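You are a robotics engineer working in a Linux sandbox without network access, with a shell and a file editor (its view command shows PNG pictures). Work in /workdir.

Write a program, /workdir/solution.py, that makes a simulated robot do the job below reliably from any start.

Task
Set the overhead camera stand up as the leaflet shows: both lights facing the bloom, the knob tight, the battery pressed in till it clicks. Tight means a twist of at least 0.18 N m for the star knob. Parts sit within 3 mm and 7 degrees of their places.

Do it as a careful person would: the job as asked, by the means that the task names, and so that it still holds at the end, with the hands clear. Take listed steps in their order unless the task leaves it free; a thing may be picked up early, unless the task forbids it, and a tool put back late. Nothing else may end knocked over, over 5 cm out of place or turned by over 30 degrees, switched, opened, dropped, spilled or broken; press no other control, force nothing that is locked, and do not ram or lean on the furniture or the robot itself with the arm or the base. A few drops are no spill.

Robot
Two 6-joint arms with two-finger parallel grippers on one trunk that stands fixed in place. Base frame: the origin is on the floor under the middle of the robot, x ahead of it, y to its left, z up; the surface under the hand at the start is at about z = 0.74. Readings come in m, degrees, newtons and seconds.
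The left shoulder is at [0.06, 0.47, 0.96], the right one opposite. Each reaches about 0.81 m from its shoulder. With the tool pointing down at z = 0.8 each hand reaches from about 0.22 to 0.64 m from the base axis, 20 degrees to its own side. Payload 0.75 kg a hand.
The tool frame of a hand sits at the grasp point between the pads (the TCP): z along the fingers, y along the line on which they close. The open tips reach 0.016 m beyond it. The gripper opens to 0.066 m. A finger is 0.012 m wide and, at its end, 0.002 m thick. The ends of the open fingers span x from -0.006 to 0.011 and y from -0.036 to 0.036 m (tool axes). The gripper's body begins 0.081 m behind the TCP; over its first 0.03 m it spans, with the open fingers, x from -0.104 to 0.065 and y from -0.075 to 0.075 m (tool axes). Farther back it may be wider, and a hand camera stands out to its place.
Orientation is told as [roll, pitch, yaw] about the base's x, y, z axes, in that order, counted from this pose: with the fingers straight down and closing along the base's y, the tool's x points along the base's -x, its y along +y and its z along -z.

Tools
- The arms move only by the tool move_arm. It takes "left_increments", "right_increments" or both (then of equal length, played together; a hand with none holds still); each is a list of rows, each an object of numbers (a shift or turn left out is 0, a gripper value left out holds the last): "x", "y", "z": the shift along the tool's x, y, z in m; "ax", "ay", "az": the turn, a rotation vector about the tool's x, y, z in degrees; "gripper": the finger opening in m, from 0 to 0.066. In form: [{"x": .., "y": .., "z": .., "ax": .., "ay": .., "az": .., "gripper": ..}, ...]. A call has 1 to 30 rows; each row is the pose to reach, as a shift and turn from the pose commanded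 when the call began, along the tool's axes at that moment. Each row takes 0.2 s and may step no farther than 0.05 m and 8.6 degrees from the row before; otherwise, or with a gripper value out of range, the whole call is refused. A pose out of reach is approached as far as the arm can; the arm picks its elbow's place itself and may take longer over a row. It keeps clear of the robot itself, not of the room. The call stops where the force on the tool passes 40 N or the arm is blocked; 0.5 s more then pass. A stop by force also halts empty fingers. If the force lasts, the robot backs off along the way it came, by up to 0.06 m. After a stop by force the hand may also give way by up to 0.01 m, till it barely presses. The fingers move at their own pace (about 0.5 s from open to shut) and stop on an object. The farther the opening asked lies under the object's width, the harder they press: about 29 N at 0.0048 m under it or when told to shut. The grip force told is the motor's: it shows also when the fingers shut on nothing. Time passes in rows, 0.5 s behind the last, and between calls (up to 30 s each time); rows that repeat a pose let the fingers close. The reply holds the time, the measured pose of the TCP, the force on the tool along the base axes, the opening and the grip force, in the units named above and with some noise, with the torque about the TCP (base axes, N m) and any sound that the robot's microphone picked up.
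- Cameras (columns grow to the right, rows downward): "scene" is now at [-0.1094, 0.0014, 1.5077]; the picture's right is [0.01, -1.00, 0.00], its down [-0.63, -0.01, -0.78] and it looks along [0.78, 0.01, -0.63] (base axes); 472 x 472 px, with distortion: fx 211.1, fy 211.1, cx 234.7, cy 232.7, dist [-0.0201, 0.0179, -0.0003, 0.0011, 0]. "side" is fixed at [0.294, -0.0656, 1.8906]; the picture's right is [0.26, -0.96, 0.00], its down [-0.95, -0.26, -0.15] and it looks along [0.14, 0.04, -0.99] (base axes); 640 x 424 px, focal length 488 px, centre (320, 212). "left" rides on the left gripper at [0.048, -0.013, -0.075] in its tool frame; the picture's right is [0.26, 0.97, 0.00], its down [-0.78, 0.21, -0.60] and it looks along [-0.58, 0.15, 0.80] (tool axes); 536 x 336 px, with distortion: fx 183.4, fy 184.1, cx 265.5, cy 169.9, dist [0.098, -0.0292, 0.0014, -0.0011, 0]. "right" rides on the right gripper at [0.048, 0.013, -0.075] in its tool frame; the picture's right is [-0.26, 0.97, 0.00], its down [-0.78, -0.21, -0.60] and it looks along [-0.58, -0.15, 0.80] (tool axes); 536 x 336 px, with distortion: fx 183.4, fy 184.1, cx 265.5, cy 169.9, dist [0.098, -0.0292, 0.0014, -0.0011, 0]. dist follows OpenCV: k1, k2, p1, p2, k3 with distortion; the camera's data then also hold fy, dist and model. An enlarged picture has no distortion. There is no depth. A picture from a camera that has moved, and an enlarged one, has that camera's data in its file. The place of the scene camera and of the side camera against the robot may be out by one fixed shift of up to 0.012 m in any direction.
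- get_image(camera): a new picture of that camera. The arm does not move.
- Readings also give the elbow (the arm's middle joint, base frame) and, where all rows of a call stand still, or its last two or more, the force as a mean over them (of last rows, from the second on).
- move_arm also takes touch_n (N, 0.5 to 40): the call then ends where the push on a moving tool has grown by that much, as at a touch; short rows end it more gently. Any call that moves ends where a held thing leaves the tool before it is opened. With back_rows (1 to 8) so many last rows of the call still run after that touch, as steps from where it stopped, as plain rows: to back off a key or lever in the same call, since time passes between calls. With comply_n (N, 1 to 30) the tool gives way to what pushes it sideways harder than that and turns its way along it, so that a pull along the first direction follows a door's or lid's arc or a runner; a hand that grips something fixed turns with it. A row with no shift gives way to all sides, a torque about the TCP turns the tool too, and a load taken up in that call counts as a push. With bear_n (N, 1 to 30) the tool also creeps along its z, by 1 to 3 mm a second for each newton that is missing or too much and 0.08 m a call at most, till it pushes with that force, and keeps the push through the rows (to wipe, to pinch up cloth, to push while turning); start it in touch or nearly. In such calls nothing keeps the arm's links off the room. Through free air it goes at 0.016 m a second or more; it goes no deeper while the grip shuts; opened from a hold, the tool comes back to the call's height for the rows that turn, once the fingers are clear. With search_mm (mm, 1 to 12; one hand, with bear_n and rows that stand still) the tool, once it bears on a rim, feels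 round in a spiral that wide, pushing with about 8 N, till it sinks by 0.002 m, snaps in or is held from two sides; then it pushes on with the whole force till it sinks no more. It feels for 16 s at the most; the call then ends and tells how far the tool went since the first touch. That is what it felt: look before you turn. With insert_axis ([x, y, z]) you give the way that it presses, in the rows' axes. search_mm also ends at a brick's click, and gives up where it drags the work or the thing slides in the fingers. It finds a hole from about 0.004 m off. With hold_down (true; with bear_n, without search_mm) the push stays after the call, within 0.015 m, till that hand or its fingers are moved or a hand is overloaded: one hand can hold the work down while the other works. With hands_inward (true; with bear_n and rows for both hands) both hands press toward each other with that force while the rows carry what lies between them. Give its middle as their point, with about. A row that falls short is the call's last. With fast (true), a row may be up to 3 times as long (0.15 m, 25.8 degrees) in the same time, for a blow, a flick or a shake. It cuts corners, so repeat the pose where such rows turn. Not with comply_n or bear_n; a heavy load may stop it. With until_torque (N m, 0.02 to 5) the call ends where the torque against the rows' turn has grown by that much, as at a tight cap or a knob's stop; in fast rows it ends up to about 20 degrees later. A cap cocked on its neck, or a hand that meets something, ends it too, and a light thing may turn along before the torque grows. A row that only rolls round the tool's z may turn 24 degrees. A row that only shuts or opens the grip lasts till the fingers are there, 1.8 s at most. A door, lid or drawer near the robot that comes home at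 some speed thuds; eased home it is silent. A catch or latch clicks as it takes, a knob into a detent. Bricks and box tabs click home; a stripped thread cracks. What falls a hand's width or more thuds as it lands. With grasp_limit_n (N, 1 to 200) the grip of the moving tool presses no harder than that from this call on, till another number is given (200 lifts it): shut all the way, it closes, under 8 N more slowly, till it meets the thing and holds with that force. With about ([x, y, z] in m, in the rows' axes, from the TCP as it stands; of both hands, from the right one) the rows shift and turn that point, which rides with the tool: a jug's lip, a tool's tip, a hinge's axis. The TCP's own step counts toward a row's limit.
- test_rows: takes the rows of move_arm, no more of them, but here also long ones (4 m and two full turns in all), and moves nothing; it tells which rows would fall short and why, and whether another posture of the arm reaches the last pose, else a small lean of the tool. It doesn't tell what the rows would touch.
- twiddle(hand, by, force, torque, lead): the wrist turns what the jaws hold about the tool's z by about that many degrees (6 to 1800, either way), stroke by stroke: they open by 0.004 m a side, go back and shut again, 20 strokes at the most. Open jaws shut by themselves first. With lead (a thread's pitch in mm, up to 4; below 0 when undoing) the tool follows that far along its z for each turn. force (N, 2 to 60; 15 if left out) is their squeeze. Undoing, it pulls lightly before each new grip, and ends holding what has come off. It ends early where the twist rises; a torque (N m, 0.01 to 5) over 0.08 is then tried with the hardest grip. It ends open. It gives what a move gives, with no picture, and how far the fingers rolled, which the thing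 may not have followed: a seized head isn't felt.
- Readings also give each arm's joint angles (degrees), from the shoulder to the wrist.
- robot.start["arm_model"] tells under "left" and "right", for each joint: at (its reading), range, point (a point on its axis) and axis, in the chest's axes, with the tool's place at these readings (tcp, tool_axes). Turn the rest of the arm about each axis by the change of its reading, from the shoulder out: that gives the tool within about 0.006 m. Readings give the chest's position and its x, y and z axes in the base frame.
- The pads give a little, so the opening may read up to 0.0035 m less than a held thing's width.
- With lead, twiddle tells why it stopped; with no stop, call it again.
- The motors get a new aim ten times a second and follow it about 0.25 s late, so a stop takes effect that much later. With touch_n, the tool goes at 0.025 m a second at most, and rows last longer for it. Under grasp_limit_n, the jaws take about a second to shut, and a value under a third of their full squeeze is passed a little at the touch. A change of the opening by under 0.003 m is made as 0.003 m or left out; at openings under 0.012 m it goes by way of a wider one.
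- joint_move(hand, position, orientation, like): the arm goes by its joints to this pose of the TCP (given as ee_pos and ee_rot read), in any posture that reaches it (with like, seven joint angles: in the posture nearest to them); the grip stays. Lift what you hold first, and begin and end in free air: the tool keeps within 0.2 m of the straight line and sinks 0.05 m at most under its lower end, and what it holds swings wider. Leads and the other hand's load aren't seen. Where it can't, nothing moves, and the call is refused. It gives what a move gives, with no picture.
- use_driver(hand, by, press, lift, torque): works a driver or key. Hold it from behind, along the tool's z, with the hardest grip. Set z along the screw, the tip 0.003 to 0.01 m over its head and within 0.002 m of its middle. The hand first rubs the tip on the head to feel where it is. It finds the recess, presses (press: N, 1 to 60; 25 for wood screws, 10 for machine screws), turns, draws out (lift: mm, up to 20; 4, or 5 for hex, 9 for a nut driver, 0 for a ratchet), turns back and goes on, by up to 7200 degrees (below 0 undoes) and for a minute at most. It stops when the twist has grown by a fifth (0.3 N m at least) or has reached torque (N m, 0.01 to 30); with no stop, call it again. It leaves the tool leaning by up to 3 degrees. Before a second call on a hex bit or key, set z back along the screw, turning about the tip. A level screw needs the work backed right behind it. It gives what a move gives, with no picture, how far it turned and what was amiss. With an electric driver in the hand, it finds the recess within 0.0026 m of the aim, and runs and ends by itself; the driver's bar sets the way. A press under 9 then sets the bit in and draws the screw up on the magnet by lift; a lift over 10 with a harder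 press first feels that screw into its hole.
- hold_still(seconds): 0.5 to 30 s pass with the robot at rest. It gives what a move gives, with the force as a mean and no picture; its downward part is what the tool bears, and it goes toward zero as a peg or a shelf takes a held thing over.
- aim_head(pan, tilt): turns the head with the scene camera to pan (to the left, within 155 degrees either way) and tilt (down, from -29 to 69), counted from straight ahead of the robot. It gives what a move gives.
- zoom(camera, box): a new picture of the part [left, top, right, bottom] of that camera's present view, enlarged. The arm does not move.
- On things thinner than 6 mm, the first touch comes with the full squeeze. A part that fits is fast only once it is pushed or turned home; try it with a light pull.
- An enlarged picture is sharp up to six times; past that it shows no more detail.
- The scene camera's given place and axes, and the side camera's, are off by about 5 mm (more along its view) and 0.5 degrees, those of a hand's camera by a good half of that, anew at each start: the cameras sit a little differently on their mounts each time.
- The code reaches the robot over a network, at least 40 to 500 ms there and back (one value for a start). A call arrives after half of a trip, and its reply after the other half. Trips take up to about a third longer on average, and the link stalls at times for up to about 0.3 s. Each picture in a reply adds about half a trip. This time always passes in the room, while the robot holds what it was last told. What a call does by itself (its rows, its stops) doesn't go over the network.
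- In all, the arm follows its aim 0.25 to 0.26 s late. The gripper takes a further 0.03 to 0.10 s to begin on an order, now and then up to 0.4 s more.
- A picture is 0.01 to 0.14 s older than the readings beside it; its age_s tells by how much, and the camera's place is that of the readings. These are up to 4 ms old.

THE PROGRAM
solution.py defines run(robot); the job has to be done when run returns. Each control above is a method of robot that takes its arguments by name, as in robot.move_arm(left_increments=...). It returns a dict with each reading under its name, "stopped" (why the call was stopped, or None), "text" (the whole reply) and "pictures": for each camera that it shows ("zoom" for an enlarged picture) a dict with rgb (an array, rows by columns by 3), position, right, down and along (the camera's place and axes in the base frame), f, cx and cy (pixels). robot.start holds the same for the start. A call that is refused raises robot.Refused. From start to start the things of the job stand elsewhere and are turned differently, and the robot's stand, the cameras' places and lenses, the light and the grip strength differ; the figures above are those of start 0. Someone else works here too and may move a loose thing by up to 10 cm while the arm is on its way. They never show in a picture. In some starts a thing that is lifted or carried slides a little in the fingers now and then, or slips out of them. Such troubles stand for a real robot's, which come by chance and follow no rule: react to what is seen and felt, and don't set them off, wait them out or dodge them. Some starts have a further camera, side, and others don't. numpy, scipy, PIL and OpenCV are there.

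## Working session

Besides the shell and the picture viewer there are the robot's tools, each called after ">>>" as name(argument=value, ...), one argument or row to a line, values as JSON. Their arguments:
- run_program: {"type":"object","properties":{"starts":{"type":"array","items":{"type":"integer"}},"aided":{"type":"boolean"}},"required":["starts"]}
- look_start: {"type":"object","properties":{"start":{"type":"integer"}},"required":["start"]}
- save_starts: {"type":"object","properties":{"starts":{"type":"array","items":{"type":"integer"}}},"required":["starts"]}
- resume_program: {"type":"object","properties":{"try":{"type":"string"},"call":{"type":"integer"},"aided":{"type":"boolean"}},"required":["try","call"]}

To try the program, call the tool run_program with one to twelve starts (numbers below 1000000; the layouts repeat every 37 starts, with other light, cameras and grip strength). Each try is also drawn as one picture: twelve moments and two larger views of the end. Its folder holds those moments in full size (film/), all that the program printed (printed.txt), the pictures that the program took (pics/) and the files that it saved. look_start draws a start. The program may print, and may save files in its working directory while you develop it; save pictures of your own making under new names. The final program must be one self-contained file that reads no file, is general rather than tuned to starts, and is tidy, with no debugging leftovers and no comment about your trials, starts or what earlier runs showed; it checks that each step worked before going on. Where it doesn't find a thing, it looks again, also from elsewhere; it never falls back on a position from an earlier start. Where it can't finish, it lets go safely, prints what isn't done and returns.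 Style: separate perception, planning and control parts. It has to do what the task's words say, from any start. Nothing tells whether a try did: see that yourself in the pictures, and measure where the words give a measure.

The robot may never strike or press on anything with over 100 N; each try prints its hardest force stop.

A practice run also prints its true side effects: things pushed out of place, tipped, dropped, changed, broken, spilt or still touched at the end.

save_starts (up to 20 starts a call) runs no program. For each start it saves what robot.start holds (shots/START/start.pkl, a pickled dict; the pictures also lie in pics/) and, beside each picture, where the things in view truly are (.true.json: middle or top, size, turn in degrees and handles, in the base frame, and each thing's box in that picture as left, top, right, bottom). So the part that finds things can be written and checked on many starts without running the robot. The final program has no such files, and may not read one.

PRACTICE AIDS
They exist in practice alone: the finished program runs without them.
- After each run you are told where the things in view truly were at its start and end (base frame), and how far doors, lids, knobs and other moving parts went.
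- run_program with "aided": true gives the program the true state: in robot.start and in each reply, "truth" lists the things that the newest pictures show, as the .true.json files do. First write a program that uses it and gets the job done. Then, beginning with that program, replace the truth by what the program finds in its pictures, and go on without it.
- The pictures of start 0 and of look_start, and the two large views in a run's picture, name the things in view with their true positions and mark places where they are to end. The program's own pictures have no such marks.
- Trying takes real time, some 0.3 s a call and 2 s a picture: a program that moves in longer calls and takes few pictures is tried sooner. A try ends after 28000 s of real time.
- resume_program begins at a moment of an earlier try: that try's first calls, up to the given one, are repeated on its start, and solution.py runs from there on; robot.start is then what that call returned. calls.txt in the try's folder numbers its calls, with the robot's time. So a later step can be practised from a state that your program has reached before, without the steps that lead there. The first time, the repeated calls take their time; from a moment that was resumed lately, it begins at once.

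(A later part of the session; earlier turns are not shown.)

```bash
cd /workdir; cat src/g_planning.py 
```

```text
# ======================================================================================================================
# Planning: free space, routes and lookouts
# ======================================================================================================================

def block(xs, ys, zs):
    return Shape(400).lofted([(z, xs, ys) for z in zs]).finish(10), np.eye(4)


TABLE_TOP = block((150, 1200), (-1000, 1000), (600, TABLE / MM))
PLATFORM = block((-400, 188), (-620, 620), (775, 835))
PEDESTAL = Shape(30).cylinder(200, (830, 1050), 'dark').finish(40)
WALL = block((-400, 1200), (-200, 10), (600, 1600))[0]
LOOK_TURNS = np.array([swing(EZ, way) @ rz(roll) for way in directions(240) if way[2] < -0.15 for roll in np.arange(12) * np.pi / 6])
TRAVEL = np.array([0.5, 0.5, 0.4, 0.2, 0.25, 0.15])     # about how many metres a radian of each joint moves the hand


class Room:
    """Finds where an arm can be and how it gets there without touching anything."""

    MARGIN = 25 * MM

    def __init__(self, bench, arms):
        self.bench, self.arms, self.random = bench, arms, np.random.default_rng(0)

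    def fixtures(self):
        fixtures = [TABLE_TOP, PLATFORM] + [(PEDESTAL, frame(p=arm.chain.shoulder * (1, 1, 0))) for arm in self.arms.values()]
        if self.bench.wall is not None:
            fixtures.append((WALL, frame(p=self.bench.wall * EY)))
        return fixtures + ([(self.bench.leaflet, np.eye(4))] if self.bench.leaflet else [])

    def obstacles(self, arm, but=()):
        other = self.arms[other_hand(arm.hand)]
        return self.fixtures() + self.bench.bodies([arm.load, *but]) + other.chain.bodies(other.q, other.gap)

    def route(self, arm, goal):
        """The corners of a path in joint space to the goal. Near its ends it may pass as close to things as they do."""
        obstacles = self.obstacles(arm)
        gap = functools.partial(self._gap, arm, obstacles)
        ends = [(arm.chain.tool(q), gap(q)) for q in (arm.q, goal)]

        def free(a, b):
            count = int(np.abs(b - a) @ TRAVEL / 0.03) + 2
            for i in self.random.permutation(count):
                q = a + (b - a) * (i + 1) / count
                needs = [room - 3 * MM + 0.12 * norm(offset(pose, arm.chain.tool(q)) * (1, 1, 1, 0.1, 0.1, 0.1)) for pose, room in ends]
                if not arm.chain.allows(q, 8 * DEG) or gap(q) < min(self.MARGIN, *needs):
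                    return False
            return True

        nodes, known = np.array([arm.q, goal]), {}
        for extra in self._waypoints(arm, goal):
            nodes = np.vstack([nodes, *(q for q in extra if q is not None and free(q, q))])
            while True:
                lengths = norm((nodes[:, None] - nodes) * TRAVEL, axis=2) + 0.05
                for leg, passable in known.items():
                    lengths[leg] = lengths[leg[::-1]] = lengths[leg] * passable
                following = dijkstra(lengths, indices=1, return_predecessors=True)[1]
                if following[0] < 0:
                    break
                path = [0]
                while path[-1] != 1:
                    leg = tuple(sorted((path[-1], following[path[-1]])))
                    if leg not in known:
                        known[leg] = free(*nodes[list(leg)])
                    if not known[leg]:
                        break
                    path.append(following[path[-1]])
                else:
                    return nodes[path[1:]]
        raise Setback(f'the {arm.hand} arm finds no free way')

    @staticmethod
    def _gap(arm, obstacles, q):
        return clearance(arm.bodies(q, max(arm.gap, arm.opening)), obstacles)

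    def _waypoints(self, arm, goal):
        """Ever wilder sets of joint angles for a route to go by."""
        yield []
        chain, lift = arm.chain, np.eye(6)[1] * DEG
        ends = [chain.tool(q) for q in (arm.q, goal)]
        yield ([q - raised * lift for q in (arm.q, goal) for raised in (7, 15, 28, 45)]
               + [chain.solve(pose) for end in ends for pose in (backed(end, 0.04), backed(end, 0.09), moved(end, 0.07 * EZ))])
        for scatter in (8, 15, 30):
            blends = arm.q + np.clip(self.random.uniform(-0.4, 1.4, (14, 1)), 0, 1) * (goal - arm.q)
            yield blends - self.random.uniform(0, 50, (14, 1)) * lift + self.random.normal(0, scatter * DEG, (14, 6))

    def lookout(self, arm, points, distance, taste, keep_off=(), but=()):
        """Joint angles from which the hand's camera sees the points, or None. Taste rates joint angles and sight lines."""
        middle = points.mean(0)
        poses = frames(LOOK_TURNS, middle - LOOK_TURNS @ (0.008, 0, distance))
        angles, eyes = arm.chain.solve_all(poses), (poses @ arm.chain.mount)[:, :3, 3]
        costs = np.nan_to_num(arm.chain.strain(angles) + taste(angles, unit(eyes - middle)), nan=np.inf, posinf=np.inf)
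        obstacles, screens, best = self.obstacles(arm) + list(keep_off), self.obstacles(arm, but)[1:], (np.inf, None)
        for i in np.argsort(costs):
            if costs[i] >= best[0]:
                break
            if self._gap(arm, obstacles, angles[i]) > 20 * MM:
                cost = costs[i] + 3 * hidden_by(screens, eyes[i], points).mean()
                best = min(best, (cost, angles[i]), key=lambda entry: entry[0])
        return best[1]


# ======================================================================================================================
# Planning: how to grip a part, and where to put it down and grip it anew if one grip will not do
# ======================================================================================================================

APPROACH, LIFT = 50 * MM, 25 * MM
ABOUT_HAND = hand_with(0.03).corners


@dataclass
class Grip:
    tool: np.ndarray            # in the part's frame
    width: float
    cost: float = 0.0


@functools.cache
def grips_of(kind):
    """All the grips that the pinches of a kind of part allow."""
    grips = []
    for pinch in kind.pinches:
        first = EY if pinch.axis[2] else -EZ
        for turn, depth, across in itertools.product(np.arange(48) * np.pi / 24, pinch.depths, (pinch.axis, -pinch.axis)):
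            along = rot(turn * pinch.axis) @ first
            pad = FINGERTIP * (not kind.screwed, 1, 1) - depth * MM * EZ
            tool = frame(np.stack([np.cross(across, along), across, along], 1), np.array(pinch.point) * MM) @ frame(p=-pad)
            if clearance([(hand_with((pinch.width + 3) * MM), tool)], [(kind.shape, np.eye(4))]) > 0.3 * MM:
                grips.append(Grip(tool, pinch.width * MM, pinch.cost + 0.5 * (depth < pinch.depths[0])))
    return grips


@dataclass
class Move:
    """One carry of a part: the arm and its grip, and the part's pose and the fingers' opening at either end."""
    arm: 'Arm'
    grip: Grip
    start: np.ndarray
    opening: float
    end: np.ndarray
    end_opening: float
    last: bool
    cost: float


class Transfer:
    """Plans the carries that bring a part to a goal or, without one, to any free spot. Its stations are poses of the part;
    a link joins a station to an arm and a grip. Links are checked for room only when a plan would use them."""

    CARRY = 3.0

    def __init__(self, room, part, goal=None, keep_off=np.zeros((0, 3)), ignore=(), shun=()):
        self.room, self.part, self.kind, self.goal, self.keep_off = room, part, part.kind, goal, keep_off
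        self.arms, self.twins, self.grips = list(room.arms.values()), part.kind.twins(24), list(grips_of(part.kind))
        self.obstacles = room.fixtures() + room.bench.bodies([part, *ignore])
        self.holder = next((arm for arm in self.arms if arm.load is part), None)
        if self.holder:
            self.grips.append(Grip(inv(self.holder.held), self.holder.gap))
        self.tools = self.twins[:, None] @ np.array([grip.tool for grip in self.grips])
        self.stations, self.links, self.costs, self.openings = [], np.zeros((0, 4), int), np.zeros(0), {}
        self._add([part.pose if self.holder else self.kind.levelled(part.pose)])
        if self.holder:
            self.links, self.costs = np.array([[0, self.arms.index(self.holder), 0, len(self.grips) - 1]]), np.zeros(1)
            self.openings[0] = 0
        for hand, tool in shun:
            alike = np.einsum('nij,ij->n', self._tool(*self.links.T)[:, :3, 1:3], tool[:3, 1:3]) > 1.95
            self.costs += alike * (self.links[:, 1] == HANDS.index(hand))
        if goal is not None:
            self._add([goal])

    def plan(self):
        """The first carry of the best plan, or None."""
        move = self._search(2 * self.CARRY + 1) if self.goal is not None else None
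        if move is None:
            for poses in self._resting_poses():
                self._add(poses)
            move = self._search(30)
        return move

    def _tool(self, station, arm, twin, grip):
        return np.asarray(self.stations)[station] @ self.tools[twin, grip]

    def _add(self, poses):
        """Adds stations that differ only by a level shift and turn, with all their links that are within reach."""
        final = self.goal is not None and len(self.stations) == 1
        lowest = (poses[0] @ self.tools)[..., 2, :] @ np.c_[ABOUT_HAND, np.ones(len(ABOUT_HAND))].T
        usable = lowest.min(-1) > TABLE
        if final and self.kind.screwed:
            usable &= (self.tools[..., 2, 2] < -0.997) & (np.array([grip.width for grip in self.grips]) > 27 * MM)
        twins, grips = np.nonzero(usable)
        station, twin, grip = np.repeat(np.arange(len(poses)), len(twins)), np.tile(twins, len(poses)), np.tile(grips, len(poses))
        tools = np.asarray(poses)[station] @ self.tools[twin, grip]
        costs = 0.5 * np.array([entry.cost for entry in self.grips])[grip] + 1.2 * (1 + tools[:, 2, 2])
        if self.stations and not final:
            costs += 20 * (apply(poses[0], self.kind.shape.middle)[2] - TABLE)
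        for i, arm in enumerate(self.arms):
            angles = arm.chain.solve_all(tools)
            strain = arm.chain.strain(angles)
            if final and self.kind.screwed:
                strain[~((angles[:, 5] < -95 * DEG) & (angles[:, 2] > 35 * DEG))] = np.inf
            links = np.c_[station + len(self.stations), np.full(len(tools), i), twin, grip]
            self.links, self.costs = np.vstack([self.links, links[strain < 9]]), np.r_[self.costs, (costs + strain)[strain < 9]]
        self.stations += list(poses)

    def _resting_poses(self):
        """For each way of lying and each height of the ground, poses of the part at some free spots."""
        bench, shape = self.room.bench, self.kind.shape
        taken = cKDTree(np.vstack([bench.clutter([self.part]), self.keep_off[:, :2]]))
        grid = np.array(list(itertools.product(np.arange(0.24, 0.66, 0.015), np.arange(-0.6, 0.6, 0.015), [TABLE])))
        merit = np.minimum(np.minimum(taken.query(grid[:, :2])[0], bench.inside(grid) - 0.02), shape.radius + 0.035)
        merit -= 0.04 * np.abs(np.min([norm((grid - arm.chain.shoulder)[:, :2], axis=1) for arm in self.arms], axis=0) - 0.42)
        merit -= 0.02 * norm(grid - self.part.middle, axis=1)
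        spots = []
        while len(spots) < 16 and merit.max() > 0:
            spots.append(grid[merit.argmax()])
            merit[norm(grid - spots[-1], axis=1) < 0.09] = 0
        spots = np.reshape(spots, (-1, 3))
        for rest, ground in itertools.product(self.kind.rests, np.unique(bench.ground(spots))):
            lying = swing(rest, EZ)
            turns = np.arange(1 if abs(rest[2]) > 0.99 and not self.kind.folds else 12) * np.pi / 6
            rise = EZ * (ground - TABLE - ((shape.corners - shape.middle) @ lying[2]).min())
            poses = np.array([frame(rz(turn) @ lying, spot + rise) @ frame(p=-shape.middle)
                              for spot in spots[bench.ground(spots) == ground] for turn in turns])
            poses = poses[taken.query(apply_all(poses, shape.outline)[..., :2])[0].min(1) > 10 * MM]
            if len(poses):
                yield poses

    def _search(self, limit):
        count = len(self.grips)
        station, holds = self.links[:, 0], self.links[:, 1] * count + self.links[:, 3]
        for _ in range(1500):
            remaining = np.full(len(self.stations), np.inf)
            remaining[slice(1, None) if self.goal is None else 1] = 0
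            for _ in range(1 if self.goal is None or len(self.stations) == 2 else 4):
                puts, holding = self.costs + np.where(station > 0, remaining[station], np.inf), np.full(2 * count, np.inf)
                np.minimum.at(holding, holds, puts)
                picks = self.costs + holding[holds] + self.CARRY
                np.minimum.at(remaining, station, picks)
            if not remaining[0] < limit:
                return None
            chain, here = [], 0
            while remaining[here] > 0:
                pick = np.where(station == here, picks, np.inf).argmin()
                chain += [pick, np.where(holds == holds[pick], puts, np.inf).argmin()]
                here = station[chain[-1]]
            if all(self._check(link) for link in chain):
                (_, arm, twin, grip), (end, _, end_twin, _) = self.links[chain[:2]]
                return Move(self.arms[arm], self.grips[grip], self.stations[0] @ self.twins[twin], self.openings[chain[0]],
                            self.stations[end] @ self.twins[end_twin], self.openings[chain[1]], len(chain) == 2, remaining[0])
        return None

    def _check(self, link):
        """Raises a link's cost by how cramped the hand is as it comes and goes; says whether the cost has stayed."""
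        if link in self.openings:
            return True
        station, arm, _, grip = self.links[link]
        chain, tool, width = self.arms[arm].chain, self._tool(*self.links[link]), self.grips[grip].width
        part, lift = self.stations[station], self.kind.entry + LIFT
        if self.goal is not None and station == 1:
            tool, part = moved(tool, self.kind.proud * EZ), moved(part, self.kind.proud * EZ)
        angles = chain.solve_all(np.array([tool, backed(tool, 0.02), backed(tool, APPROACH), moved(tool, lift / 2 * EZ), moved(tool, lift * EZ)]))
        cost, self.openings[link] = np.inf, 0
        if np.ptp(angles, axis=0).max() < 50 * DEG and all(clearance(chain.bodies(q, width), self.obstacles) > 0 for q in angles[3:]):
            for spare, price in ((14 * MM, 0), (8 * MM, 0.2)):
                opening, least = min(width + spare, OPEN), Shape.NEAR
                for q in angles[:3]:
                    if least > 0:
                        least = min(least, clearance(chain.bodies(q, opening), self.obstacles + [(self.kind.shape, part)]))
                if least > 0.3 * MM and price + ramp(least, 4 * MM, 0) < cost:
                    cost, self.openings[link] = price + ramp(least, 4 * MM, 0), opening
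                if cost < 0.2:
                    break
        self.costs[link] += cost
        return cost < 0.1


# ======================================================================================================================
# Planning: sliding the base to where both arms can work on it from above
# ======================================================================================================================

PLATE = KINDS['base'].shape.solids[0].corners.max(0)[:2]


def plate_distance(poses, points):
    """How far the nearest of the points is from the base's plate at each of the poses."""
    local = (points[None, :, :2] - poses[:, None, :2, 3]) @ poses[:, :2, :2]
    return (np.abs(local) - PLATE).max(2).min(1)


def footprints(things):
    return thinned(np.vstack([apply(thing.pose, thing.shape.cloud) for thing in things]) * (1, 1, 0), 0.012)


def awkwardness(poses, room):
    """How ill the base would stand at each of the poses: about 1 for each 2 cm that a place on it is too far away."""
    cost = 0
    for hand, place, reach in (('left', (0, 65), 0.53), ('left', (0, 121), 0.55), ('left', (0, -40), 0.6),
                               ('right', (0, -40), 0.54), ('right', (96, -40), 0.55), ('right', (-96, -40), 0.55)):
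        points = apply_all(poses, np.array([[*place, 0]]) * MM)[:, 0]
        excess = np.maximum(norm((points - room.arms[hand].chain.shoulder)[:, :2], axis=1) - reach, 0.26 - points[:, 0])
        cost = cost + (np.maximum(excess, 0) / 0.02) ** 2
    overhang = room.bench.front - 0.01 - apply_all(poses, KINDS['base'].shape.corners)[..., 0].min(1)
    return cost + (np.maximum(overhang, 0) / 0.015) ** 2


def plan_slide(room, fixed):
    """Poses for the base to go through, from where it is to a handy place, keeping off the fixed things."""
    base = room.bench['base']
    axes = (np.arange(-20, 21) * 0.01, np.arange(-16, 17) * 0.01, np.arange(36) * np.pi / 18)
    middle = np.round((np.array([0.46, 0]) - base.pose[:2, 3]) / 0.01).astype(int)
    x, y, turn = (a.ravel() for a in np.meshgrid(*axes, indexing='ij'))
    poses = frames(Rotation.from_rotvec(np.outer(turn + heading(base.pose), EZ)).as_matrix(),
                   base.pose[:3, 3] + np.c_[x + middle[0] * 0.01, y + middle[1] * 0.01, 0 * x])
    points = footprints(fixed)
    gaps = np.concatenate([plate_distance(chunk, points) for chunk in np.array_split(poses, 100)])
    tolls = 1 + 4 * ramp(gaps, 0.035, 0) ** 2 + 40 * ramp(gaps, 0.008, -0.01) + 40 * (poses[:, 0, 3] < room.bench.front + 0.09)
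    index, edges = np.arange(len(poses)).reshape([len(axis) for axis in axes]), []
    for step in itertools.product((-1, 0, 1), repeat=3):
        ahead = np.roll(index, step, (0, 1, 2)).ravel()
        near = (np.abs(x - x[ahead]) < 0.02) & (np.abs(y - y[ahead]) < 0.02)
        edges.append((index.ravel()[near], ahead[near], 0.02 * norm(np.multiply(step, (1, 1, 2))) * tolls[ahead[near]]))
    rows, columns, lengths = map(np.concatenate, zip(*edges))
    start = (norm(poses[:, :2, 3] - base.pose[:2, 3], axis=1) + turn).argmin()
    distances, previous = dijkstra(sparse.csr_matrix((lengths, (rows, columns))), indices=start, return_predecessors=True)
    costs = awkwardness(poses, room) + 2 * ramp(gaps, 0.04, 0) ** 2
    path = [(costs + 0.3 * distances).argmin()]
    if costs[start] < costs[path[0]] + 0.8:
        return poses[[start]]
    while path[-1] != start:
        path.append(previous[path[-1]])
    return poses[path[::-1]]


def plan_drag(room, path, fixed):
    """An arm, its grip on one of the base's sockets, and a pose on the path to which that grip can take the base straight."""
    base, points = room.bench['base'], footprints(fixed)
    riding = [base, *room.bench.riders(base)]
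    around, aboard = room.fixtures() + room.bench.bodies(riding), [(thing.shape, thing.pose) for thing in riding]
    grips = grips_of(base.kind)
    for count in range(len(path), 1, -1):
        step = offset(base.pose, path[count - 1])
        poses = np.array([nudged(base.pose, step * part) for part in np.linspace(0, 1, 7)])
        tight = plate_distance(poses, points).min() < min(plate_distance(path[:count], points).min() - 4 * MM, 0.02)
        if count > 2 and (norm(step[:3]) > 0.15 or abs(step[5]) > 52 * DEG or tight):
            continue
        choices = []
        for arm, grip in itertools.product(room.arms.values(), grips):
            tools = poses @ grip.tool
            angles = arm.chain.solve_all(np.array([backed(tools[0], APPROACH), *tools, backed(tools[-1], APPROACH)]))
            if np.abs(np.diff(angles, axis=0)).max() < 30 * DEG:
                choices.append((arm.chain.strain(angles).max() + grip.cost + 2 * (1 + tools[0, 2, 2]), arm, grip, angles))
        for _, arm, grip, angles in sorted(choices, key=lambda choice: choice[0]):
            hands = [arm.chain.bodies(q, grip.width + 16 * MM) for q in angles]
            if clearance(hands[0] + hands[1], aboard) > 2 * MM and all(clearance(hand, around) > 6 * MM for hand in hands):
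                return arm, grip, path[count - 1]
    raise Setback('neither hand can take hold of the base')


def plan_poke(room, point):
    """An arm, and a pose from which its shut fingertips can press straight down on the point."""
    turns = np.array([swing(EZ, way) @ rz(roll) for way in directions(1500) if way[2] < -0.8 for roll in np.arange(12) * np.pi / 6])
    poses, choices = frames(turns, point - turns @ FINGERTIP), []
    for arm in room.arms.values():
        costs = arm.chain.strain(arm.chain.solve_all(moved(poses, 0.03 * EZ))) + 15 * (1 + poses[:, 2, 2]) + np.abs(poses[:, 2, 0])
        choices += [(cost, arm, pose) for cost, pose in zip(costs, poses) if cost < 9]
    obstacles = room.fixtures() + room.bench.bodies([room.bench['battery']])
    for _, arm, pose in sorted(choices, key=lambda choice: choice[0]):
        q = arm.chain.solve(pose)
        if q is not None and clearance(arm.chain.bodies(q, 0), obstacles) > 5 * MM:
            return arm, pose
    raise Setback('neither hand can press there')
```

```bash
cd /workdir; cat src/i_eyes.py src/j_skills.py 
```

```text
# ======================================================================================================================
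# Perception: taking pictures, and keeping the bench up to date with them
# ======================================================================================================================

class Eyes:
    """The head's camera and the two on the hands."""

    ZOOM = 6

    def __init__(self, robot, arms, bench):
        self.robot, self.arms, self.bench = robot, arms, bench
        self.lenses = {hand: View.of(robot.start['pictures'][hand]) for hand in HANDS}
        self.scene_error = np.zeros(6)

    def aim_head(self, pan=0):
        self.robot.aim_head(pan=pan, tilt=50)
        self.lenses['scene'] = View.of(self.robot.get_image(camera='scene')['pictures']['scene'])

    def _lens(self, camera):
        lens, arm = copy.copy(self.lenses[camera]), self.arms.get(camera)
        lens.pose = arm.chain.camera(arm.q) if arm else nudged(lens.pose, self.scene_error)
        return lens

    def _zoom(self, camera, centre, factor):
        half = self.lenses[camera].size / factor / 2
        centre = np.clip(centre, half, self.lenses[camera].size - half)
        view = View.of(self.robot.zoom(camera=camera, box=np.r_[centre - half, centre + half].tolist())['pictures']['zoom'])
        if camera in self.arms:
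            self.arms[camera].locate(self.arms[camera].q, view.pose @ inv(self.arms[camera].chain.told_mount))
        view.pose = self._lens(camera).pose
        return self._with_arms(view, camera)

    def _with_arms(self, view, camera):
        bodies = []
        for hand, arm in self.arms.items():
            own = [(hand_with(arm.gap, fingers_only=True), arm.pose)]
            bodies += own if hand == camera else arm.chain.bodies(arm.q, arm.gap) + [arm.chain.upper_arm(arm.q)]
        view.blockers = [(shape, inv(view.pose) @ pose) for shape, pose in bodies]
        return view

    def look(self, camera, point, span, doubt=1.0):
        """An enlarged view that shows about span metres around a point."""
        lens = self._lens(camera)
        factor = lens.size.min() * max(lens.local(point)[2], 0.02) ** 2 / norm(point - lens.eye) / lens.f / span
        view = self._zoom(camera, lens.project(point), np.clip(factor, 1.2, self.ZOOM))
        view.doubt = doubt
        return view

    def overview(self):
        """The whole table, put together from enlarged tiles."""
        lens = self._lens('scene')
        pixels = lens.project(np.array([[x, y, z] for x, z in ((0.18, TABLE), (0.78, TABLE), (0.66, 0.95)) for y in (-0.72, 0.66)]))
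        tile = lens.size[0] / self.ZOOM
        spans = zip(np.maximum(pixels.min(0), 0) + tile / 2, np.minimum(pixels.max(0), lens.size) - tile / 2)
        centres = itertools.product(*(np.linspace(low, high, int((high - low) / (tile - 7)) + 2) for low, high in spans))
        return self._with_arms(mosaic([self._zoom('scene', np.array(centre), self.ZOOM) for centre in centres]), 'scene')

    def sight_slab(self, calibration, camera, slab):
        """Measures a slab's pose as one camera sees it, for the calibration."""
        view = self.look(camera, slab.middle, 0.3 if camera in HANDS else 0.34, doubt=0)
        view = caught(view, slab.shape, slab.pose, 9 * DEG if camera in HANDS else 1 * DEG)
        fit, = fit_edges([view], [guess(slab, 15 * MM, 4 * DEG)], self.bench.bodies([slab]), (7, 4, 2.5, 1.5))
        if fit.support > 0.5 and fit.count > 80:
            calibration.add(camera, self.arms[camera].q if camera in HANDS else self.lenses[camera].pose, slab.name, view, fit)
            self.scene_error = calibration.scene_error

    def refit(self, views, guesses, widths=(8, 4, 2, 1.5), focus=None):
        """Fits things, given with their guesses, to the views, notes their poses, and says how well the first one shows."""
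        fits = fit_edges(views, list(guesses.values()), self.bench.bodies(guesses), widths, focus)
        for thing, fit in reversed(list(zip(guesses, fits))):
            self.bench.shift(thing, fit.pose)
        for arm in self.arms.values():
            arm.carry(arm.load)
        thing = next(iter(guesses))
        return Evidence(views[:1], thing, thing.middle, self.bench).merit(thing.kind, fits[0])

    def watch(self, arm, thing, shift=2 * MM, turn=2 * DEG):
        """Corrects a thing's pose by one hand's camera alone, and says how well it shows."""
        view = self.look(arm.hand, thing.middle, 2 * thing.shape.radius + 0.03, doubt=0)
        return self.refit([view], {thing: guess(thing, shift, turn)}, (12, 6, 3, 1.5))

    def in_hand(self, arm, doubt=1.0):
        """A guess for the part in the fingers, which mostly slides along them and pivots between them."""
        return guess(arm.load, np.array([2, 0.5, 2]) * MM * doubt, np.array([1.5, 5, 1.5]) * DEG * doubt,
                     apply(arm.pose, FINGERTIP), arm.pose[:3, :3])

    def measure_load(self, arm):
        """Finds how the part sits in the fingers, and says how well it shows."""
        part = arm.load
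        views = [self.look(camera, part.middle, 2 * part.shape.radius + 0.03, camera != arm.hand) for camera in (arm.hand, 'scene')]
        return self.refit(views, {part: self.in_hand(arm)}, (14, 7, 3, 1.5))

    def measure_joint(self, arm, step, cameras, first=False):
        """Finds how a part, held or let go, stands to what it goes on; the first camera is the arm's own."""
        part, parent = arm.load or step.part, step.parent
        mouth = apply(step.target, part.kind.foot + part.kind.entry * EZ)
        centre = (mouth + 2 * apply(part.pose, np.array(part.kind.foot)) + part.middle) / 4
        spans = [(camera, 0.1) for camera in cameras] + [(camera, 0.24) for camera in cameras if first and camera in HANDS]
        views = [self.look(camera, centre, span, camera != arm.hand) for camera, span in spans]
        tilt = 0.25 if parent.name == 'base' else 1.5
        guesses = {part: self.in_hand(arm, 1 if first else 0.6) if arm.load else guess(part, 3 * MM, 3 * DEG),
                   parent: guess(parent, (2 if first else 0.6) * MM, np.array([tilt, tilt, 1.5]) * DEG * (1 if first else 0.4), mouth)}
        return self.refit(views, guesses, (10, 5, 2.5, 1.5), mouth)


# ======================================================================================================================
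# Control: the things a pair of hands can do
# ======================================================================================================================

class Worker:
    """Looks, picks, puts down, fits, screws, presses and slides. A skill that goes wrong raises a Setback."""

    def __init__(self, robot):
        self.arms = {hand: Arm(robot, hand) for hand in HANDS}
        self.bench = Bench()
        self.room = Room(self.bench, self.arms)
        self.eyes = Eyes(robot, self.arms, self.bench)

    # ---- getting about and looking

    def go(self, arm, goal):
        """Takes an arm to joint angles, or its tool to a pose, by a free route."""
        q = goal if goal.ndim == 1 else arm.chain.solve(goal, 5 * DEG)
        if q is None:
            raise Setback(f'the {arm.hand} hand cannot reach its goal')
        arm.glide(self.room.route(arm, q), 0.7 if arm.load else 1)

    def park(self, *arms):
        for arm in arms or sorted(self.arms.values(), key=lambda arm: -arm.pose[2, 3]):
            if np.abs(arm.q - arm.rest).max() > 8 * DEG:
                self.go(arm, arm.rest)
            if not arm.load and arm.opening < OPEN:
                arm.grip(OPEN)

    def partner(self, arm):
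        return self.arms[other_hand(arm.hand)]

    def nearest_arm(self, point):
        return min(self.arms.values(), key=lambda arm: norm(point - arm.chain.shoulder))

    def calibrate(self):
        """Looks at the slabs from many sides, to learn where the hands and the cameras truly are; says if that worked."""
        calibration = Calibration({hand: arm.chain for hand, arm in self.arms.items()}, self.bench)
        for slab in self.bench.slabs.values():
            self.eyes.sight_slab(calibration, 'scene', slab)
        for arm in self.arms.values():
            board = min((self.bench[name] for name in BOARDS), key=lambda slab: norm(slab.middle - arm.chain.shoulder))
            visited = [arm.q]

            def taste(angles, sights):
                novelty = np.min([norm((angles - q) * (1, 1, 1, 1, 1.5, 0.6), axis=1) for q in visited], axis=0)
                return 6 * ramp(sights[:, 2], 0.72, 0.4) - 1.5 * np.minimum(novelty, 1.6) + 0.6 * norm((angles - arm.q) * TRAVEL, axis=1)

            for i, slab in enumerate([self.bench['base']] * 3 + [board] * 6 + [self.bench['base']] * 4):
                q = self.room.lookout(arm, slab.middle[None], 0.26 if i < 4 else 0.22, taste, but=[slab])
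                if q is not None:
                    self.go(arm, q)
                    visited.append(q)
                    self.eyes.sight_slab(calibration, arm.hand, slab)
            self.park(arm)
        return all(calibration.agreeing(hand) >= 8 for hand in HANDS)

    def examine(self, part):
        """Looks at a part and at the loose parts next to it from three sides, to find just how they lie."""
        arm, sights = self.nearest_arm(part.middle), []
        self.park(self.partner(arm))
        near = [other for other in self.bench.things([part]) if other.name not in SLABS and not other.parent and not other.examined
                and clearance([(other.shape, other.pose)], [(part.shape, part.pose)]) < Shape.NEAR]
        views = {thing: [] for thing in [part, *near]}

        def taste(angles, ways):
            alike = np.max([ways @ sight for sight in sights] or [0 * ways[:, 0]], axis=0)
            return 3 * np.abs(ways[:, 2] - 0.75) + 4 * ramp(alike, 0.55, 1) + 1.5 * norm((angles - arm.q) * TRAVEL, axis=1)

        for _ in range(3):
            arm.opening = OPEN
            q = self.room.lookout(arm, apply(part.pose, part.shape.skin[::40]), 0.09 + 0.7 * part.shape.radius, taste, but=[part])
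            if q is not None:
                self.go(arm, q)
                sights.append(unit(arm.chain.camera(arm.q)[:3, 3] - part.middle))
            for thing, seen in views.items():
                seen.append(self.eyes.look('scene' if q is None else arm.hand, thing.middle, 2 * thing.shape.radius + 0.05, 0.4))
        for thing in [*near, part]:
            fit, merit = find_part(views[thing], thing, self.bench, thing.middle)
            if merit > 0.3 and norm(apply(fit.pose, thing.shape.middle) - thing.middle) < 0.035:
                thing.pose, thing.examined = fit.pose, True
            elif thing is part:
                raise Setback(f'the {part.name} is not where it was')

    # ---- picking and putting down

    def take_hold(self, arm, thing, grip, opening):
        """Brings the open fingers round a thing, watching it on the way, and shuts them."""
        self.park(self.partner(arm))
        arm.opening = opening
        self.go(arm, backed(thing.pose @ grip.tool, APPROACH))
        for distance in (18 * MM, 0):
            if self.eyes.watch(arm, thing) < 0.1:
                raise Setback(f'the {thing.name} is not where it was')
            arm.straight(backed(thing.pose @ grip.tool, distance), pace=8 * MM if distance else 4 * MM)
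        arm.settle(thing.pose @ grip.tool, FINGERTIP, 1 * MM, 3)
        arm.grip(0, thing.kind.squeeze)
        if abs(arm.gap - grip.width) > (2.5 if thing.kind.crispness == 1 else 6) * MM:
            self.let_go(arm, opening)
            raise Setback(f'the fingers did not close on the {thing.name} as they should')

    def let_go(self, arm, opening):
        arm.relax()
        arm.carry(None)
        arm.grip(opening)
        arm.straight(backed(arm.pose, APPROACH - 5 * MM), pace=6 * MM)

    def pick(self, part, move):
        arm, part.pose = move.arm, move.start
        self.take_hold(arm, part, move.grip, move.opening)
        part.pose, part.examined, width = arm.pose @ inv(move.grip.tool), False, arm.gap
        arm.carry(part)
        arm.straight(moved(arm.pose, (part.kind.entry + LIFT) * EZ), pace=5 * MM)
        if arm.gap < width - 4 * MM or self.eyes.measure_load(arm) < 0:
            raise Setback(f'the {part.name} did not come along')

    def put_down(self, move):
        arm, part = move.arm, move.arm.load
        self.go(arm, moved(move.end, LIFT * EZ) @ inv(arm.held))
        self.eyes.measure_load(arm)
        arm.straight(moved(move.end, 4 * MM * EZ) @ inv(arm.held), pace=5 * MM)
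        arm.straight(moved(move.end, -1.5 * MM * EZ) @ inv(arm.held), pace=2 * MM, learn=False)
        self.let_go(arm, move.end_opening)
        part.pose = move.end

    # ---- fitting

    def post_observer(self, arm, step, tool):
        """Brings the other hand's camera to where it sees the joint from the side; gives the cameras to use."""
        observer, kind = self.partner(arm), arm.load.kind
        mouth = apply(step.target, kind.foot + (kind.entry + 3 * MM) * EZ)
        own = unit((arm.chain.camera(arm.q)[:3, 3] - mouth) * (1, 1, 0))
        angles = arm.chain.solve_all(np.array([tool, backed(tool, APPROACH), moved(tool, kind.entry * EZ)]), 8 * DEG)
        keep_off = [body for q in angles if not np.isnan(q[0]) for body in arm.chain.bodies(q, OPEN)]
        if kind.screwed:
            keep_off += [(hand_with(OPEN), tool @ frame(rz(turn))) for turn in np.arange(12) * np.pi / 6]

        def taste(angles, ways):
            return 3 * np.abs(ways[:, 2] - 0.35) + 1.2 * np.abs(ways @ own) + 0.7 * norm((angles - observer.q) * TRAVEL, axis=1)

        points = mouth + np.array([EX, EY, -EX, -EY, EZ]) * 6 * MM
        q = self.room.lookout(observer, points, 0.16 if kind.screwed else 0.12, taste, keep_off, [arm.load])
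        if q is None:
            return [arm.hand, 'scene']
        self.go(observer, q)
        return [arm.hand, observer.hand, 'scene']

    def fit(self, step, move):
        """Lines the held part up over its place by sight, eases it in, pushes it home and lets go."""
        arm, part, kind = move.arm, move.arm.load, move.arm.load.kind
        foot = np.array(kind.foot, float)

        def tool(height, aside=np.zeros(3)):
            return moved(kind.like(step.target, move.end), height * step.target[:3, 2] + aside) @ inv(arm.held)

        def miss():
            return (apply(part.pose, foot) - apply(kind.like(step.target, move.end), foot)) @ step.target[:3, :3]

        self.go(arm, tool(kind.entry + LIFT))
        cameras = self.post_observer(arm, step, tool(kind.proud))
        if self.eyes.measure_joint(arm, step, cameras, first=True) < 0:
            raise Setback(f'the {part.name} does not show in the fingers')
        arm.straight(tool(kind.entry + 4 * MM), pace=5 * MM)
        self.eyes.measure_joint(arm, step, cameras)
        for attempt in range(12):
            aside = step.target[:3, :3] @ rz(2.4 * attempt)[:, 0] * 0.35 * MM * np.sqrt(max(attempt - 2, 0))
            arm.straight(tool(kind.entry + 2 * MM, aside), pace=2 * MM, learn=attempt == 0)
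            arm.settle(tool(kind.entry + 2 * MM, aside), apply(arm.held, foot), 0.45 * MM)
            arm.straight(tool(kind.entry - 5 * MM, aside), pace=1 * MM, learn=False)
            if miss()[2] > kind.entry - 3 * MM:
                self.stir(arm, tool(kind.entry - 4 * MM, aside), 1.2 * MM)
            self.eyes.measure_joint(arm, step, cameras)
            if miss()[2] < kind.entry - 2.5 * MM and norm(miss()[:2]) < 2 * MM:
                break
        else:
            arm.straight(moved(arm.pose, LIFT * EZ), learn=False)
            raise Setback(f'the {part.name} does not go in')
        depth = 6 * MM if kind.screwed else kind.proud
        for push in (2 * MM, 5 * MM, 9 * MM):
            arm.straight(tool(depth - push), pace=2 * MM, learn=False)
            if miss()[2] < depth + 1 * MM:
                break
            self.stir(arm, tool(depth - push), 1.5 * MM)
        if kind.screwed:
            self.screw(arm, step)
        self.let_go(arm, move.end_opening)
        step.part, part.pose = part, kind.like(part.pose, step.target)
        return cameras

    @staticmethod
    def stir(arm, tool, radius):
        """Moves the tool round a pose in a small level spiral, out and back."""
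        turns = np.arange(1, 25) * np.pi / 4
        arm.trace([moved(tool, rz(turn)[:, 0] * radius * np.sin(turn / 6) ** 2) for turn in turns], learn=False)

    def screw(self, arm, step):
        """Turns the knob down stroke by stroke, and then tightens it."""
        arm.relax()
        arm.roll(160 * DEG - arm.q[5], 15 * DEG, bear_n=5)
        for _ in range(14):
            arm.grip(0.046)
            arm.roll(-60 * DEG * int((arm.q[5] + 170 * DEG) / (60 * DEG)), 23 * DEG)
            arm.grip(0, 12)
            if arm.roll(min(300 * DEG, 150 * DEG - arm.q[5]), 15 * DEG, until_torque=0.12) and self.tighten(arm):
                return
        raise Setback('the knob does not get tight')

    @staticmethod
    def tighten(arm):
        arm.grip(0)
        for _ in range(14):
            arm.roll(1.5 * DEG, 0.6 * DEG)
            if abs(arm.torque @ arm.pose[:3, 2]) > 0.36:
                return True
        return False

    def press(self, step):
        """Presses a part down with the shut fingertips till it clicks; says if it did."""
        part = step.part
        top = np.array([0, 0, part.shape.high[2]])
        arm, home = plan_poke(self.room, apply(step.target, top))
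        height = (part.pose[:3, 3] - step.target[:3, 3])[2]
        arm.opening = 0
        self.go(arm, moved(home, (height + 0.015) * EZ))
        arm.straight(moved(home, (height + 3 * MM) * EZ), pace=4 * MM)
        arm.settle(moved(home, (height + 3 * MM) * EZ), FINGERTIP, 1 * MM)
        clicked = False
        for depth in np.arange(0, 30, 4) * MM:
            arm.straight(moved(home, -depth * EZ), pace=2 * MM, learn=False, touch_n=35)
            clicked = 'click' in arm.reply['text']
            if clicked:
                break
        arm.relax()
        arm.straight(moved(home, 0.035 * EZ), pace=5 * MM, learn=False)
        return clicked

    # ---- sliding the base

    def drag_base(self, arm, grip, goal):
        base = self.bench['base']
        self.take_hold(arm, base, grip, grip.width + 16 * MM)
        start, step = base.pose, offset(base.pose, goal)
        held, count = inv(start) @ arm.pose, int(max(norm(step[:3]) / (8 * MM), abs(step[5]) / (2.5 * DEG))) + 2
        arm.trace([nudged(start, step * (i + 1) / count) @ held for i in range(count)], learn=False)
        self.bench.shift(base, flat(arm.pose @ inv(held)))
        self.let_go(arm, grip.width + 22 * MM)
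```

```bash
cd /workdir; cat dev/trial.py solution.py dev/mont.py dev/core.py
```

```text
"""dev wrapper: runs the src with logging hooks"""
import glob,sys,time,pickle,traceback,os,functools as _ft
sys.path.insert(0,'/workdir/dev')
for _f in sorted(glob.glob('/workdir/src/[a-z]_*.py')): exec(compile(open(_f).read(),_f,'exec'))
from mont import mont,label
from kin import short
LONG=dict(base='base',plinth='plinth',bloom='bloom',light='light',col='column',boom='boom',knob='knob',cw='counterweight',cam='camera',bat='battery',mic='microphone',B1='parts board',B2='gear board')
np.set_printoptions(precision=1,suppress=True,linewidth=220)
K6=np.array([1e3]*3+[57.3]*3)
class G: n=0; t=0; log=None; truth={}; t0=time.time(); pic=0; job=None; last=None
def L(*a):
    if G.log is None: G.log=open('log.txt','w')
    print(f'{G.n:4d} {time.time()-G.t0:4.0f}s',*a,file=G.log,flush=True)
class Rec:
    def __init__(s,robot): s.r=robot; s.start=robot.start; s.Refused=robot.Refused; s.calls=open('moves.txt','w')
    def __getattr__(s,name):
        f=getattr(s.r,name)
        def call(**k):
            try: r=f(**k)
            except s.Refused as e: L('REFUSED',name,str(e)[:200]); raise
            G.n+=1
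            for t in r.get('truth',[]):
                n=LONG.get(short.get(t['name']))
                if n: G.truth[n]=[u for u in G.truth.get(n,[]) if n=='light' and u[1]==G.n]+[(t,G.n)]
            if 'left_ee_pos' in r:
                G.last=r; h=k.get('hand') or ('left' if 'left_increments' in k else 'right')
                extra=[l for l in r['text'].split('\n') if l and not l.startswith(('t:','left_','right_','chest','head',"left joints","right joints"))]
                if extra: L('  !',' '.join(extra)[:230])
                print(G.n,r['t'],name,h,len(k.get(h+'_increments',[])),{a:b for a,b in k.items() if a not in('left_increments','right_increments','position','orientation','like','hand')},r[h+'_ee_pos'],r[h+'_force'],r[h+'_torque'],r[h+'_finger_gap'],r[h+'_grip_force'],file=s.calls,flush=True)
            return r
        return call
def tr(thing):
    c=G.truth.get(thing.name)
    if not c or thing.pose is None: return ''
    t,n=min(c,key=lambda u:norm(thing.middle-u[0]['centre']))
    return f'[err {(thing.middle-t["centre"])*1e3} tilt {np.arccos(np.clip(thing.pose[2,2],-1,1))/DEG:.0f}/{t["tilt"]}{" old" if G.n-n>6 else ""}]'
def draw(view,items,others=()):
    im=(255*(view.rgb/255.)**0.7).astype('u1')
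    for k,(shape,pose) in enumerate(items):
        m=EdgeMatch(view,shape,pose,list(others)+items[:k]+items[k+1:],3)
        for u,v in m.pixels: cv2.circle(im,(int(round(u*16)),int(round(v*16))),11,((0,255,0),(255,0,255),(0,255,255))[k],-1,cv2.LINE_AA,4)
    return im
def save(tag,ims):
    os.makedirs('v',exist_ok=True); ims=[cv2.resize(i,(i.shape[1]*336//i.shape[0],336)) for i in ims]
    cv2.imwrite(f'v/{G.n:04d}_{tag}.jpg',label(np.hstack(ims),f'{G.n} {tag}')[...,::-1],[1,88])
def hook(owner,name,before=None,after=None):
    f=owner[name] if isinstance(owner,dict) else getattr(owner,name)
    @_ft.wraps(f)
    def g(*a,**k):
        c=before(*a,**k) if before else None; t=time.time(); r=f(*a,**k); G.dt=time.time()-t
        if after: after(r,c,*a,**k)
        return r
    if isinstance(owner,dict): owner[name]=g
    else: setattr(owner,name,g)
def _fe(r,c,views,guesses,others=(),*a,**k): G.fits=(views,r,others)
hook(globals(),'fit_edges',None,_fe)
def _refit(r,c,s,views,guesses,*a,**k):
    _,fits,others=G.fits; th=list(guesses)
    L('   refit',sys._getframe(2).f_code.co_name,f'{r:.2f}',*[f'| {t.name} s{f.support:.2f} n{f.count} d{offset(frame(g.pose[:3,:3],apply(g.pose,t.shape.middle)),frame(f.pose[:3,:3],t.middle))*K6}' for t,f,g in zip(th,fits,guesses.values())],tr(th[0]))
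    save(th[0].name.replace(' ',''),[draw(v,[(f.shape,f.pose) for f in fits],others) for v in views[:3]])
hook(Eyes,'refit',None,_refit)
def _fp(r,c,views,thing,bench,near=None,*a,**k):
    if near is None: return
    if r[0] is None: L('   find',thing.name,'NONE'); save('none',[v.rgb for v in views]); return
    T=Thing(thing.name,r[0].pose); L('   find',thing.name,f'{r[1]:.2f} s{r[0].support:.2f} moved {(T.middle-near)*1e3} {G.dt:.1f}s',tr(T)); save('find_'+thing.name,[draw(v,[(T.shape,T.pose)]) for v in views[:3]])
hook(globals(),'find_part',None,_fp)
def _fps(r,c,view,bench,parts):
    L('survey',f'front {bench.front:.3f} wall {bench.wall:.2f}',f'base {bench["base"].pose[:2,3]*1e3} {heading(bench["base"].pose)/DEG:.0f}',[p.name for p in parts if p.pose is None],f'{G.dt:.0f}s')
    im=(255*(view.rgb/255.)**0.7).astype('u1')
    for t in bench.things():
        for u,v in EdgeMatch(view,t.shape,t.pose,(),3).pixels: cv2.circle(im,(int(u),int(v)),1,(0,255,0),-1)
    os.makedirs('v',exist_ok=True); cv2.imwrite(f'v/{G.n:04d}_survey.jpg',im[...,::-1])
hook(globals(),'find_parts',None,_fps)
def _ss(r,c,s,cal,camera,slab):
    v,f,o=G.fits; f=f[0]; e=cal._error(cal.values,*cal.sightings[-1]) if len(cal.sightings)>c else None; cal._hand_out(); G.cal=cal
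    G.cl=getattr(G,'cl',[])+[f'{camera[0]}{slab.name[0]}{f.support*10:.0f}'+('-' if e is None else f'/{(e**2).mean():.1f}')]
    if e is None or (e**2).mean()>6: save('cal',[draw(v[0],[(f.shape,f.pose)],o)])
hook(Eyes,'sight_slab',lambda s,cal,*a:len(cal.sightings),_ss)
def _cal(r,c,s):
    cal=G.cal; L('calibrated',r,' '.join(G.cl),'| final',' '.join(f'{(cal._error(cal.values,*x)**2).mean():.1f}' for x in cal.sightings)); G.cl=[]; cal._hand_out()
    for h in HANDS: L('   ',h,cal.values[cal.FIELDS[h]]/np.r_[[DEG]*6,[MM]*3,[DEG]*3,[MM]*3,[DEG]*2])
    L('    scene',cal.scene_error*K6,*[tr(t) for t in s.bench.slabs.values()])
hook(Worker,'calibrate',None,_cal)
def _plan(r,c,s):
    if r is None: L(' plan',s.part.name,'NONE',len(s.openings),f'{G.dt:.1f}s'); return
    g=r.grip.tool; tl=lambda P:f'{np.arccos(-(P@g)[2,2])/DEG:.0f}'
    L(' plan',s.part.name,'held' if s.holder else '',r.arm.hand,f'cost {r.cost:.1f} last {r.last} w{r.grip.width*1e3:.0f} tip {apply(g,FINGERTIP)*1e3} tilts {tl(r.start)}>{tl(r.end)} open {r.opening*1e3:.0f},{r.end_opening*1e3:.0f} to {r.end[:3,3]*1e3} st {len(s.stations)} chk {len(s.openings)} {G.dt:.1f}s')
hook(Transfer,'plan',None,_plan)
hook(Room,'route',None,lambda r,c,s,arm,goal:G.dt>1.5 and L('   route',len(r),f'{G.dt:.1f}s'))
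hook(Room,'lookout',None,lambda r,c,*a,**k:(G.dt>1.5 or r is None) and L('   lookout',r is not None,f'{G.dt:.1f}s'))
hook(Worker,'take_hold',None,lambda r,c,s,arm,th,g,o:L('  hold',th.name,f'gap {arm.gap*1e3:.1f}/{g.width*1e3:.0f}',offset(th.pose@g.tool,arm.pose)*K6))
hook(Worker,'drag_base',lambda s,arm,g,goal:L(' drag',arm.hand,f'w{g.width*1e3:.0f} tilt {np.arccos(-g.tool[2,2])/DEG:.0f}',offset(s.bench['base'].pose,goal)*K6),None)
def _mj(r,c,s,arm,step,*a,**k):
    p=arm.load or step.part; T=p.kind.like(step.target,p.pose); f=np.array(p.kind.foot,float)
    L('  joint',p.name,(apply(p.pose,f)-apply(T,f))@step.target[:3,:3]*1e3,offset(T,p.pose)[3:]/DEG,f'entry {p.kind.entry*1e3:.0f} gap {arm.gap*1e3:.1f}')
hook(Eyes,'measure_joint',None,_mj)
def dump(w,name):
    r=w.eyes.robot; w.eyes.robot=None
    for a in w.arms.values(): a.robot=None
    pickle.dump((G.n,{h:{k:v for k,v in a.__dict__.items()} for h,a in w.arms.items()},w.bench,w.eyes.lenses,w.eyes.scene_error),open(name+'.pkl','wb')); w.eyes.robot=r
    for a in w.arms.values(): a.robot=r
    L('== saved',name)
def restore(robot,path):
    G.n,arms,bench,lenses,err=pickle.load(open(path,'rb')); w=Worker.__new__(Worker); w.arms={}
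    for h,d in arms.items(): a=w.arms[h]=Arm.__new__(Arm); a.__dict__.update(d); a.robot=robot
    w.bench=bench; w.room=Room(bench,w.arms); w.eyes=Eyes.__new__(Eyes); w.eyes.__dict__.update(robot=robot,arms=w.arms,bench=bench,lenses=lenses,scene_error=err)
    return w
import sys; sys.path.insert(0,'/workdir/dev')
from trial import *
def run(robot):
    robot=Rec(robot)
    try: go(robot)
    except Exception: L(traceback.format_exc())
def go(robot):
    w=Worker(robot); e=w.eyes; b=w.bench
    for a in w.arms.values(): a.sync()
    w.park(); e.aim_head(); V=e.overview(); L(find_slabs(V,b)); find_table(V,b); find_parts(V,b,b.parts)
    w.calibrate(); dump(w,'cal')
    P=[]
    for h,a in w.arms.items():
        for g in (0.066,0.04,0.02,0):
            a.grip(g); v=e.look(h,apply(a.pose,np.array([0,0,0.0])),0.09 if g>0.05 else 0.06); P.append((h,a.gap,v.rgb,v.f,v.centre,inv(a.pose)@v.pose,a.chain.told_mount))
        a.grip(OPEN)
    pickle.dump(P,open('fing.pkl','wb'))
    for h,a in w.arms.items():
        B=b['parts board' if h=='left' else 'gear board']
        X=apply(B.pose,np.array([0.03,0.03,0.018] if h=='left' else [-0.02,-0.035,0.018]))
        T=frame(DOWNWARD,X+0.016*EZ); a.opening=0; w.go(a,moved(T,0.03*EZ)); a.straight(moved(T,0.004*EZ))
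        for d in (-4,-8,-12): a.straight(moved(T,d*MM*EZ),pace=0.001,learn=False); L('touch',h,d,offset(T,a.pose)*K6)
        a.relax(); a.straight(moved(T,0.04*EZ)); H=moved(T,0.03*EZ); rng=np.random.default_rng(1)
        for mode in ('vert','diag','diag slow'):
            E=[]
            for i in range(8):
                goal=moved(H,np.r_[rng.normal(size=2)*0.5*MM,0]); q=a.chain.solve(goal); top=a.chain.solve(moved(goal,0.008*EZ))
                if mode!='vert': top=top+np.array([0.5,0,0,1,0,0])*DEG; top[4]=q[4]+np.sign(top[4]-q[4])*max(abs(top[4]-q[4]),1*DEG); top[2]=q[2]+np.sign(top[2]-q[2])*max(abs(top[2]-q[2]),0.7*DEG)
                a.follow([top]*2,learn=False); a.follow(np.linspace(a.q,q,16 if 'slow' in mode else 5)[1:]); E.append(offset(goal,a.pose)[:3]*1e3)
            L(mode,h,*np.array(E).T)
        w.park(a)
import pickle,sys,re,cv2,numpy as np
from PIL import Image
def mont(ims,cols,out='/tmp/a.png',scale=1):
    h=max(i.shape[0] for i in ims); w=max(i.shape[1] for i in ims)
    rows=(len(ims)+cols-1)//cols; W=np.zeros((rows*h,cols*w,3),np.uint8)
    for k,i in enumerate(ims): W[k//cols*h:k//cols*h+i.shape[0],k%cols*w:k%cols*w+i.shape[1]]=i
    if scale!=1: W=cv2.resize(W,None,fx=scale,fy=scale,interpolation=cv2.INTER_AREA)
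    Image.fromarray(W).save(out)
def label(im,t):
    im=np.ascontiguousarray(im).copy(); cv2.putText(im,t,(3,14),0,0.45,(0,255,255),1); return im
if __name__=='__main__':
    things,D=pickle.load(open(sys.argv[1]+'/geo.pkl','rb'))
    ims=[label(p['rgb'],t) for t,p,r in D if re.search(sys.argv[2],t)]
    mont(ims,int(sys.argv[3]),scale=float(sys.argv[4]) if len(sys.argv)>4 else 1)
def plot(t,panels,out='/tmp/a.png',w=1300,h=150):
    ims=[]; t=np.asarray(t,float)
    for ys in panels:
        im=np.full((h,w,3),255,'u1'); lo=min(np.min(y) for y in ys); hi=max(np.max(y) for y in ys)+1e-9
        for y,c in zip(ys,((0,0,0),(220,0,0),(0,160,0),(0,0,220))):
            p=np.c_[(t-t[0])/(t[-1]-t[0])*(w-1),(hi-np.asarray(y))/(hi-lo)*(h-10)+5].astype(np.int32); cv2.polylines(im,[p],False,c,1,cv2.LINE_AA)
        cv2.putText(im,'%.2f..%.2f'%(lo,hi),(3,12),0,0.45,(0,0,200),1); im[-1]=128; ims.append(im)
    Image.fromarray(np.vstack(ims)).save(out)
import glob,sys
sys.path.insert(0,'/workdir/dev')
for _f in sorted(glob.glob('/workdir/src/[a-z]_*.py')): exec(compile(open(_f).read(),_f,'exec'))
import pickle
from mont import mont,label,plot
from kin import short
def draw(view,items,im=None,col=(0,255,0),others=()):
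    im=(255*(view.rgb/255.)**0.7).astype('u1') if im is None else im
    for shape,pose in items:
        m=EdgeMatch(view,shape,pose,others,3)
        for u,v in m.pixels: cv2.circle(im,(int(round(u*16)),int(round(v*16))),10,col,-1,cv2.LINE_AA,4)
    return im
```

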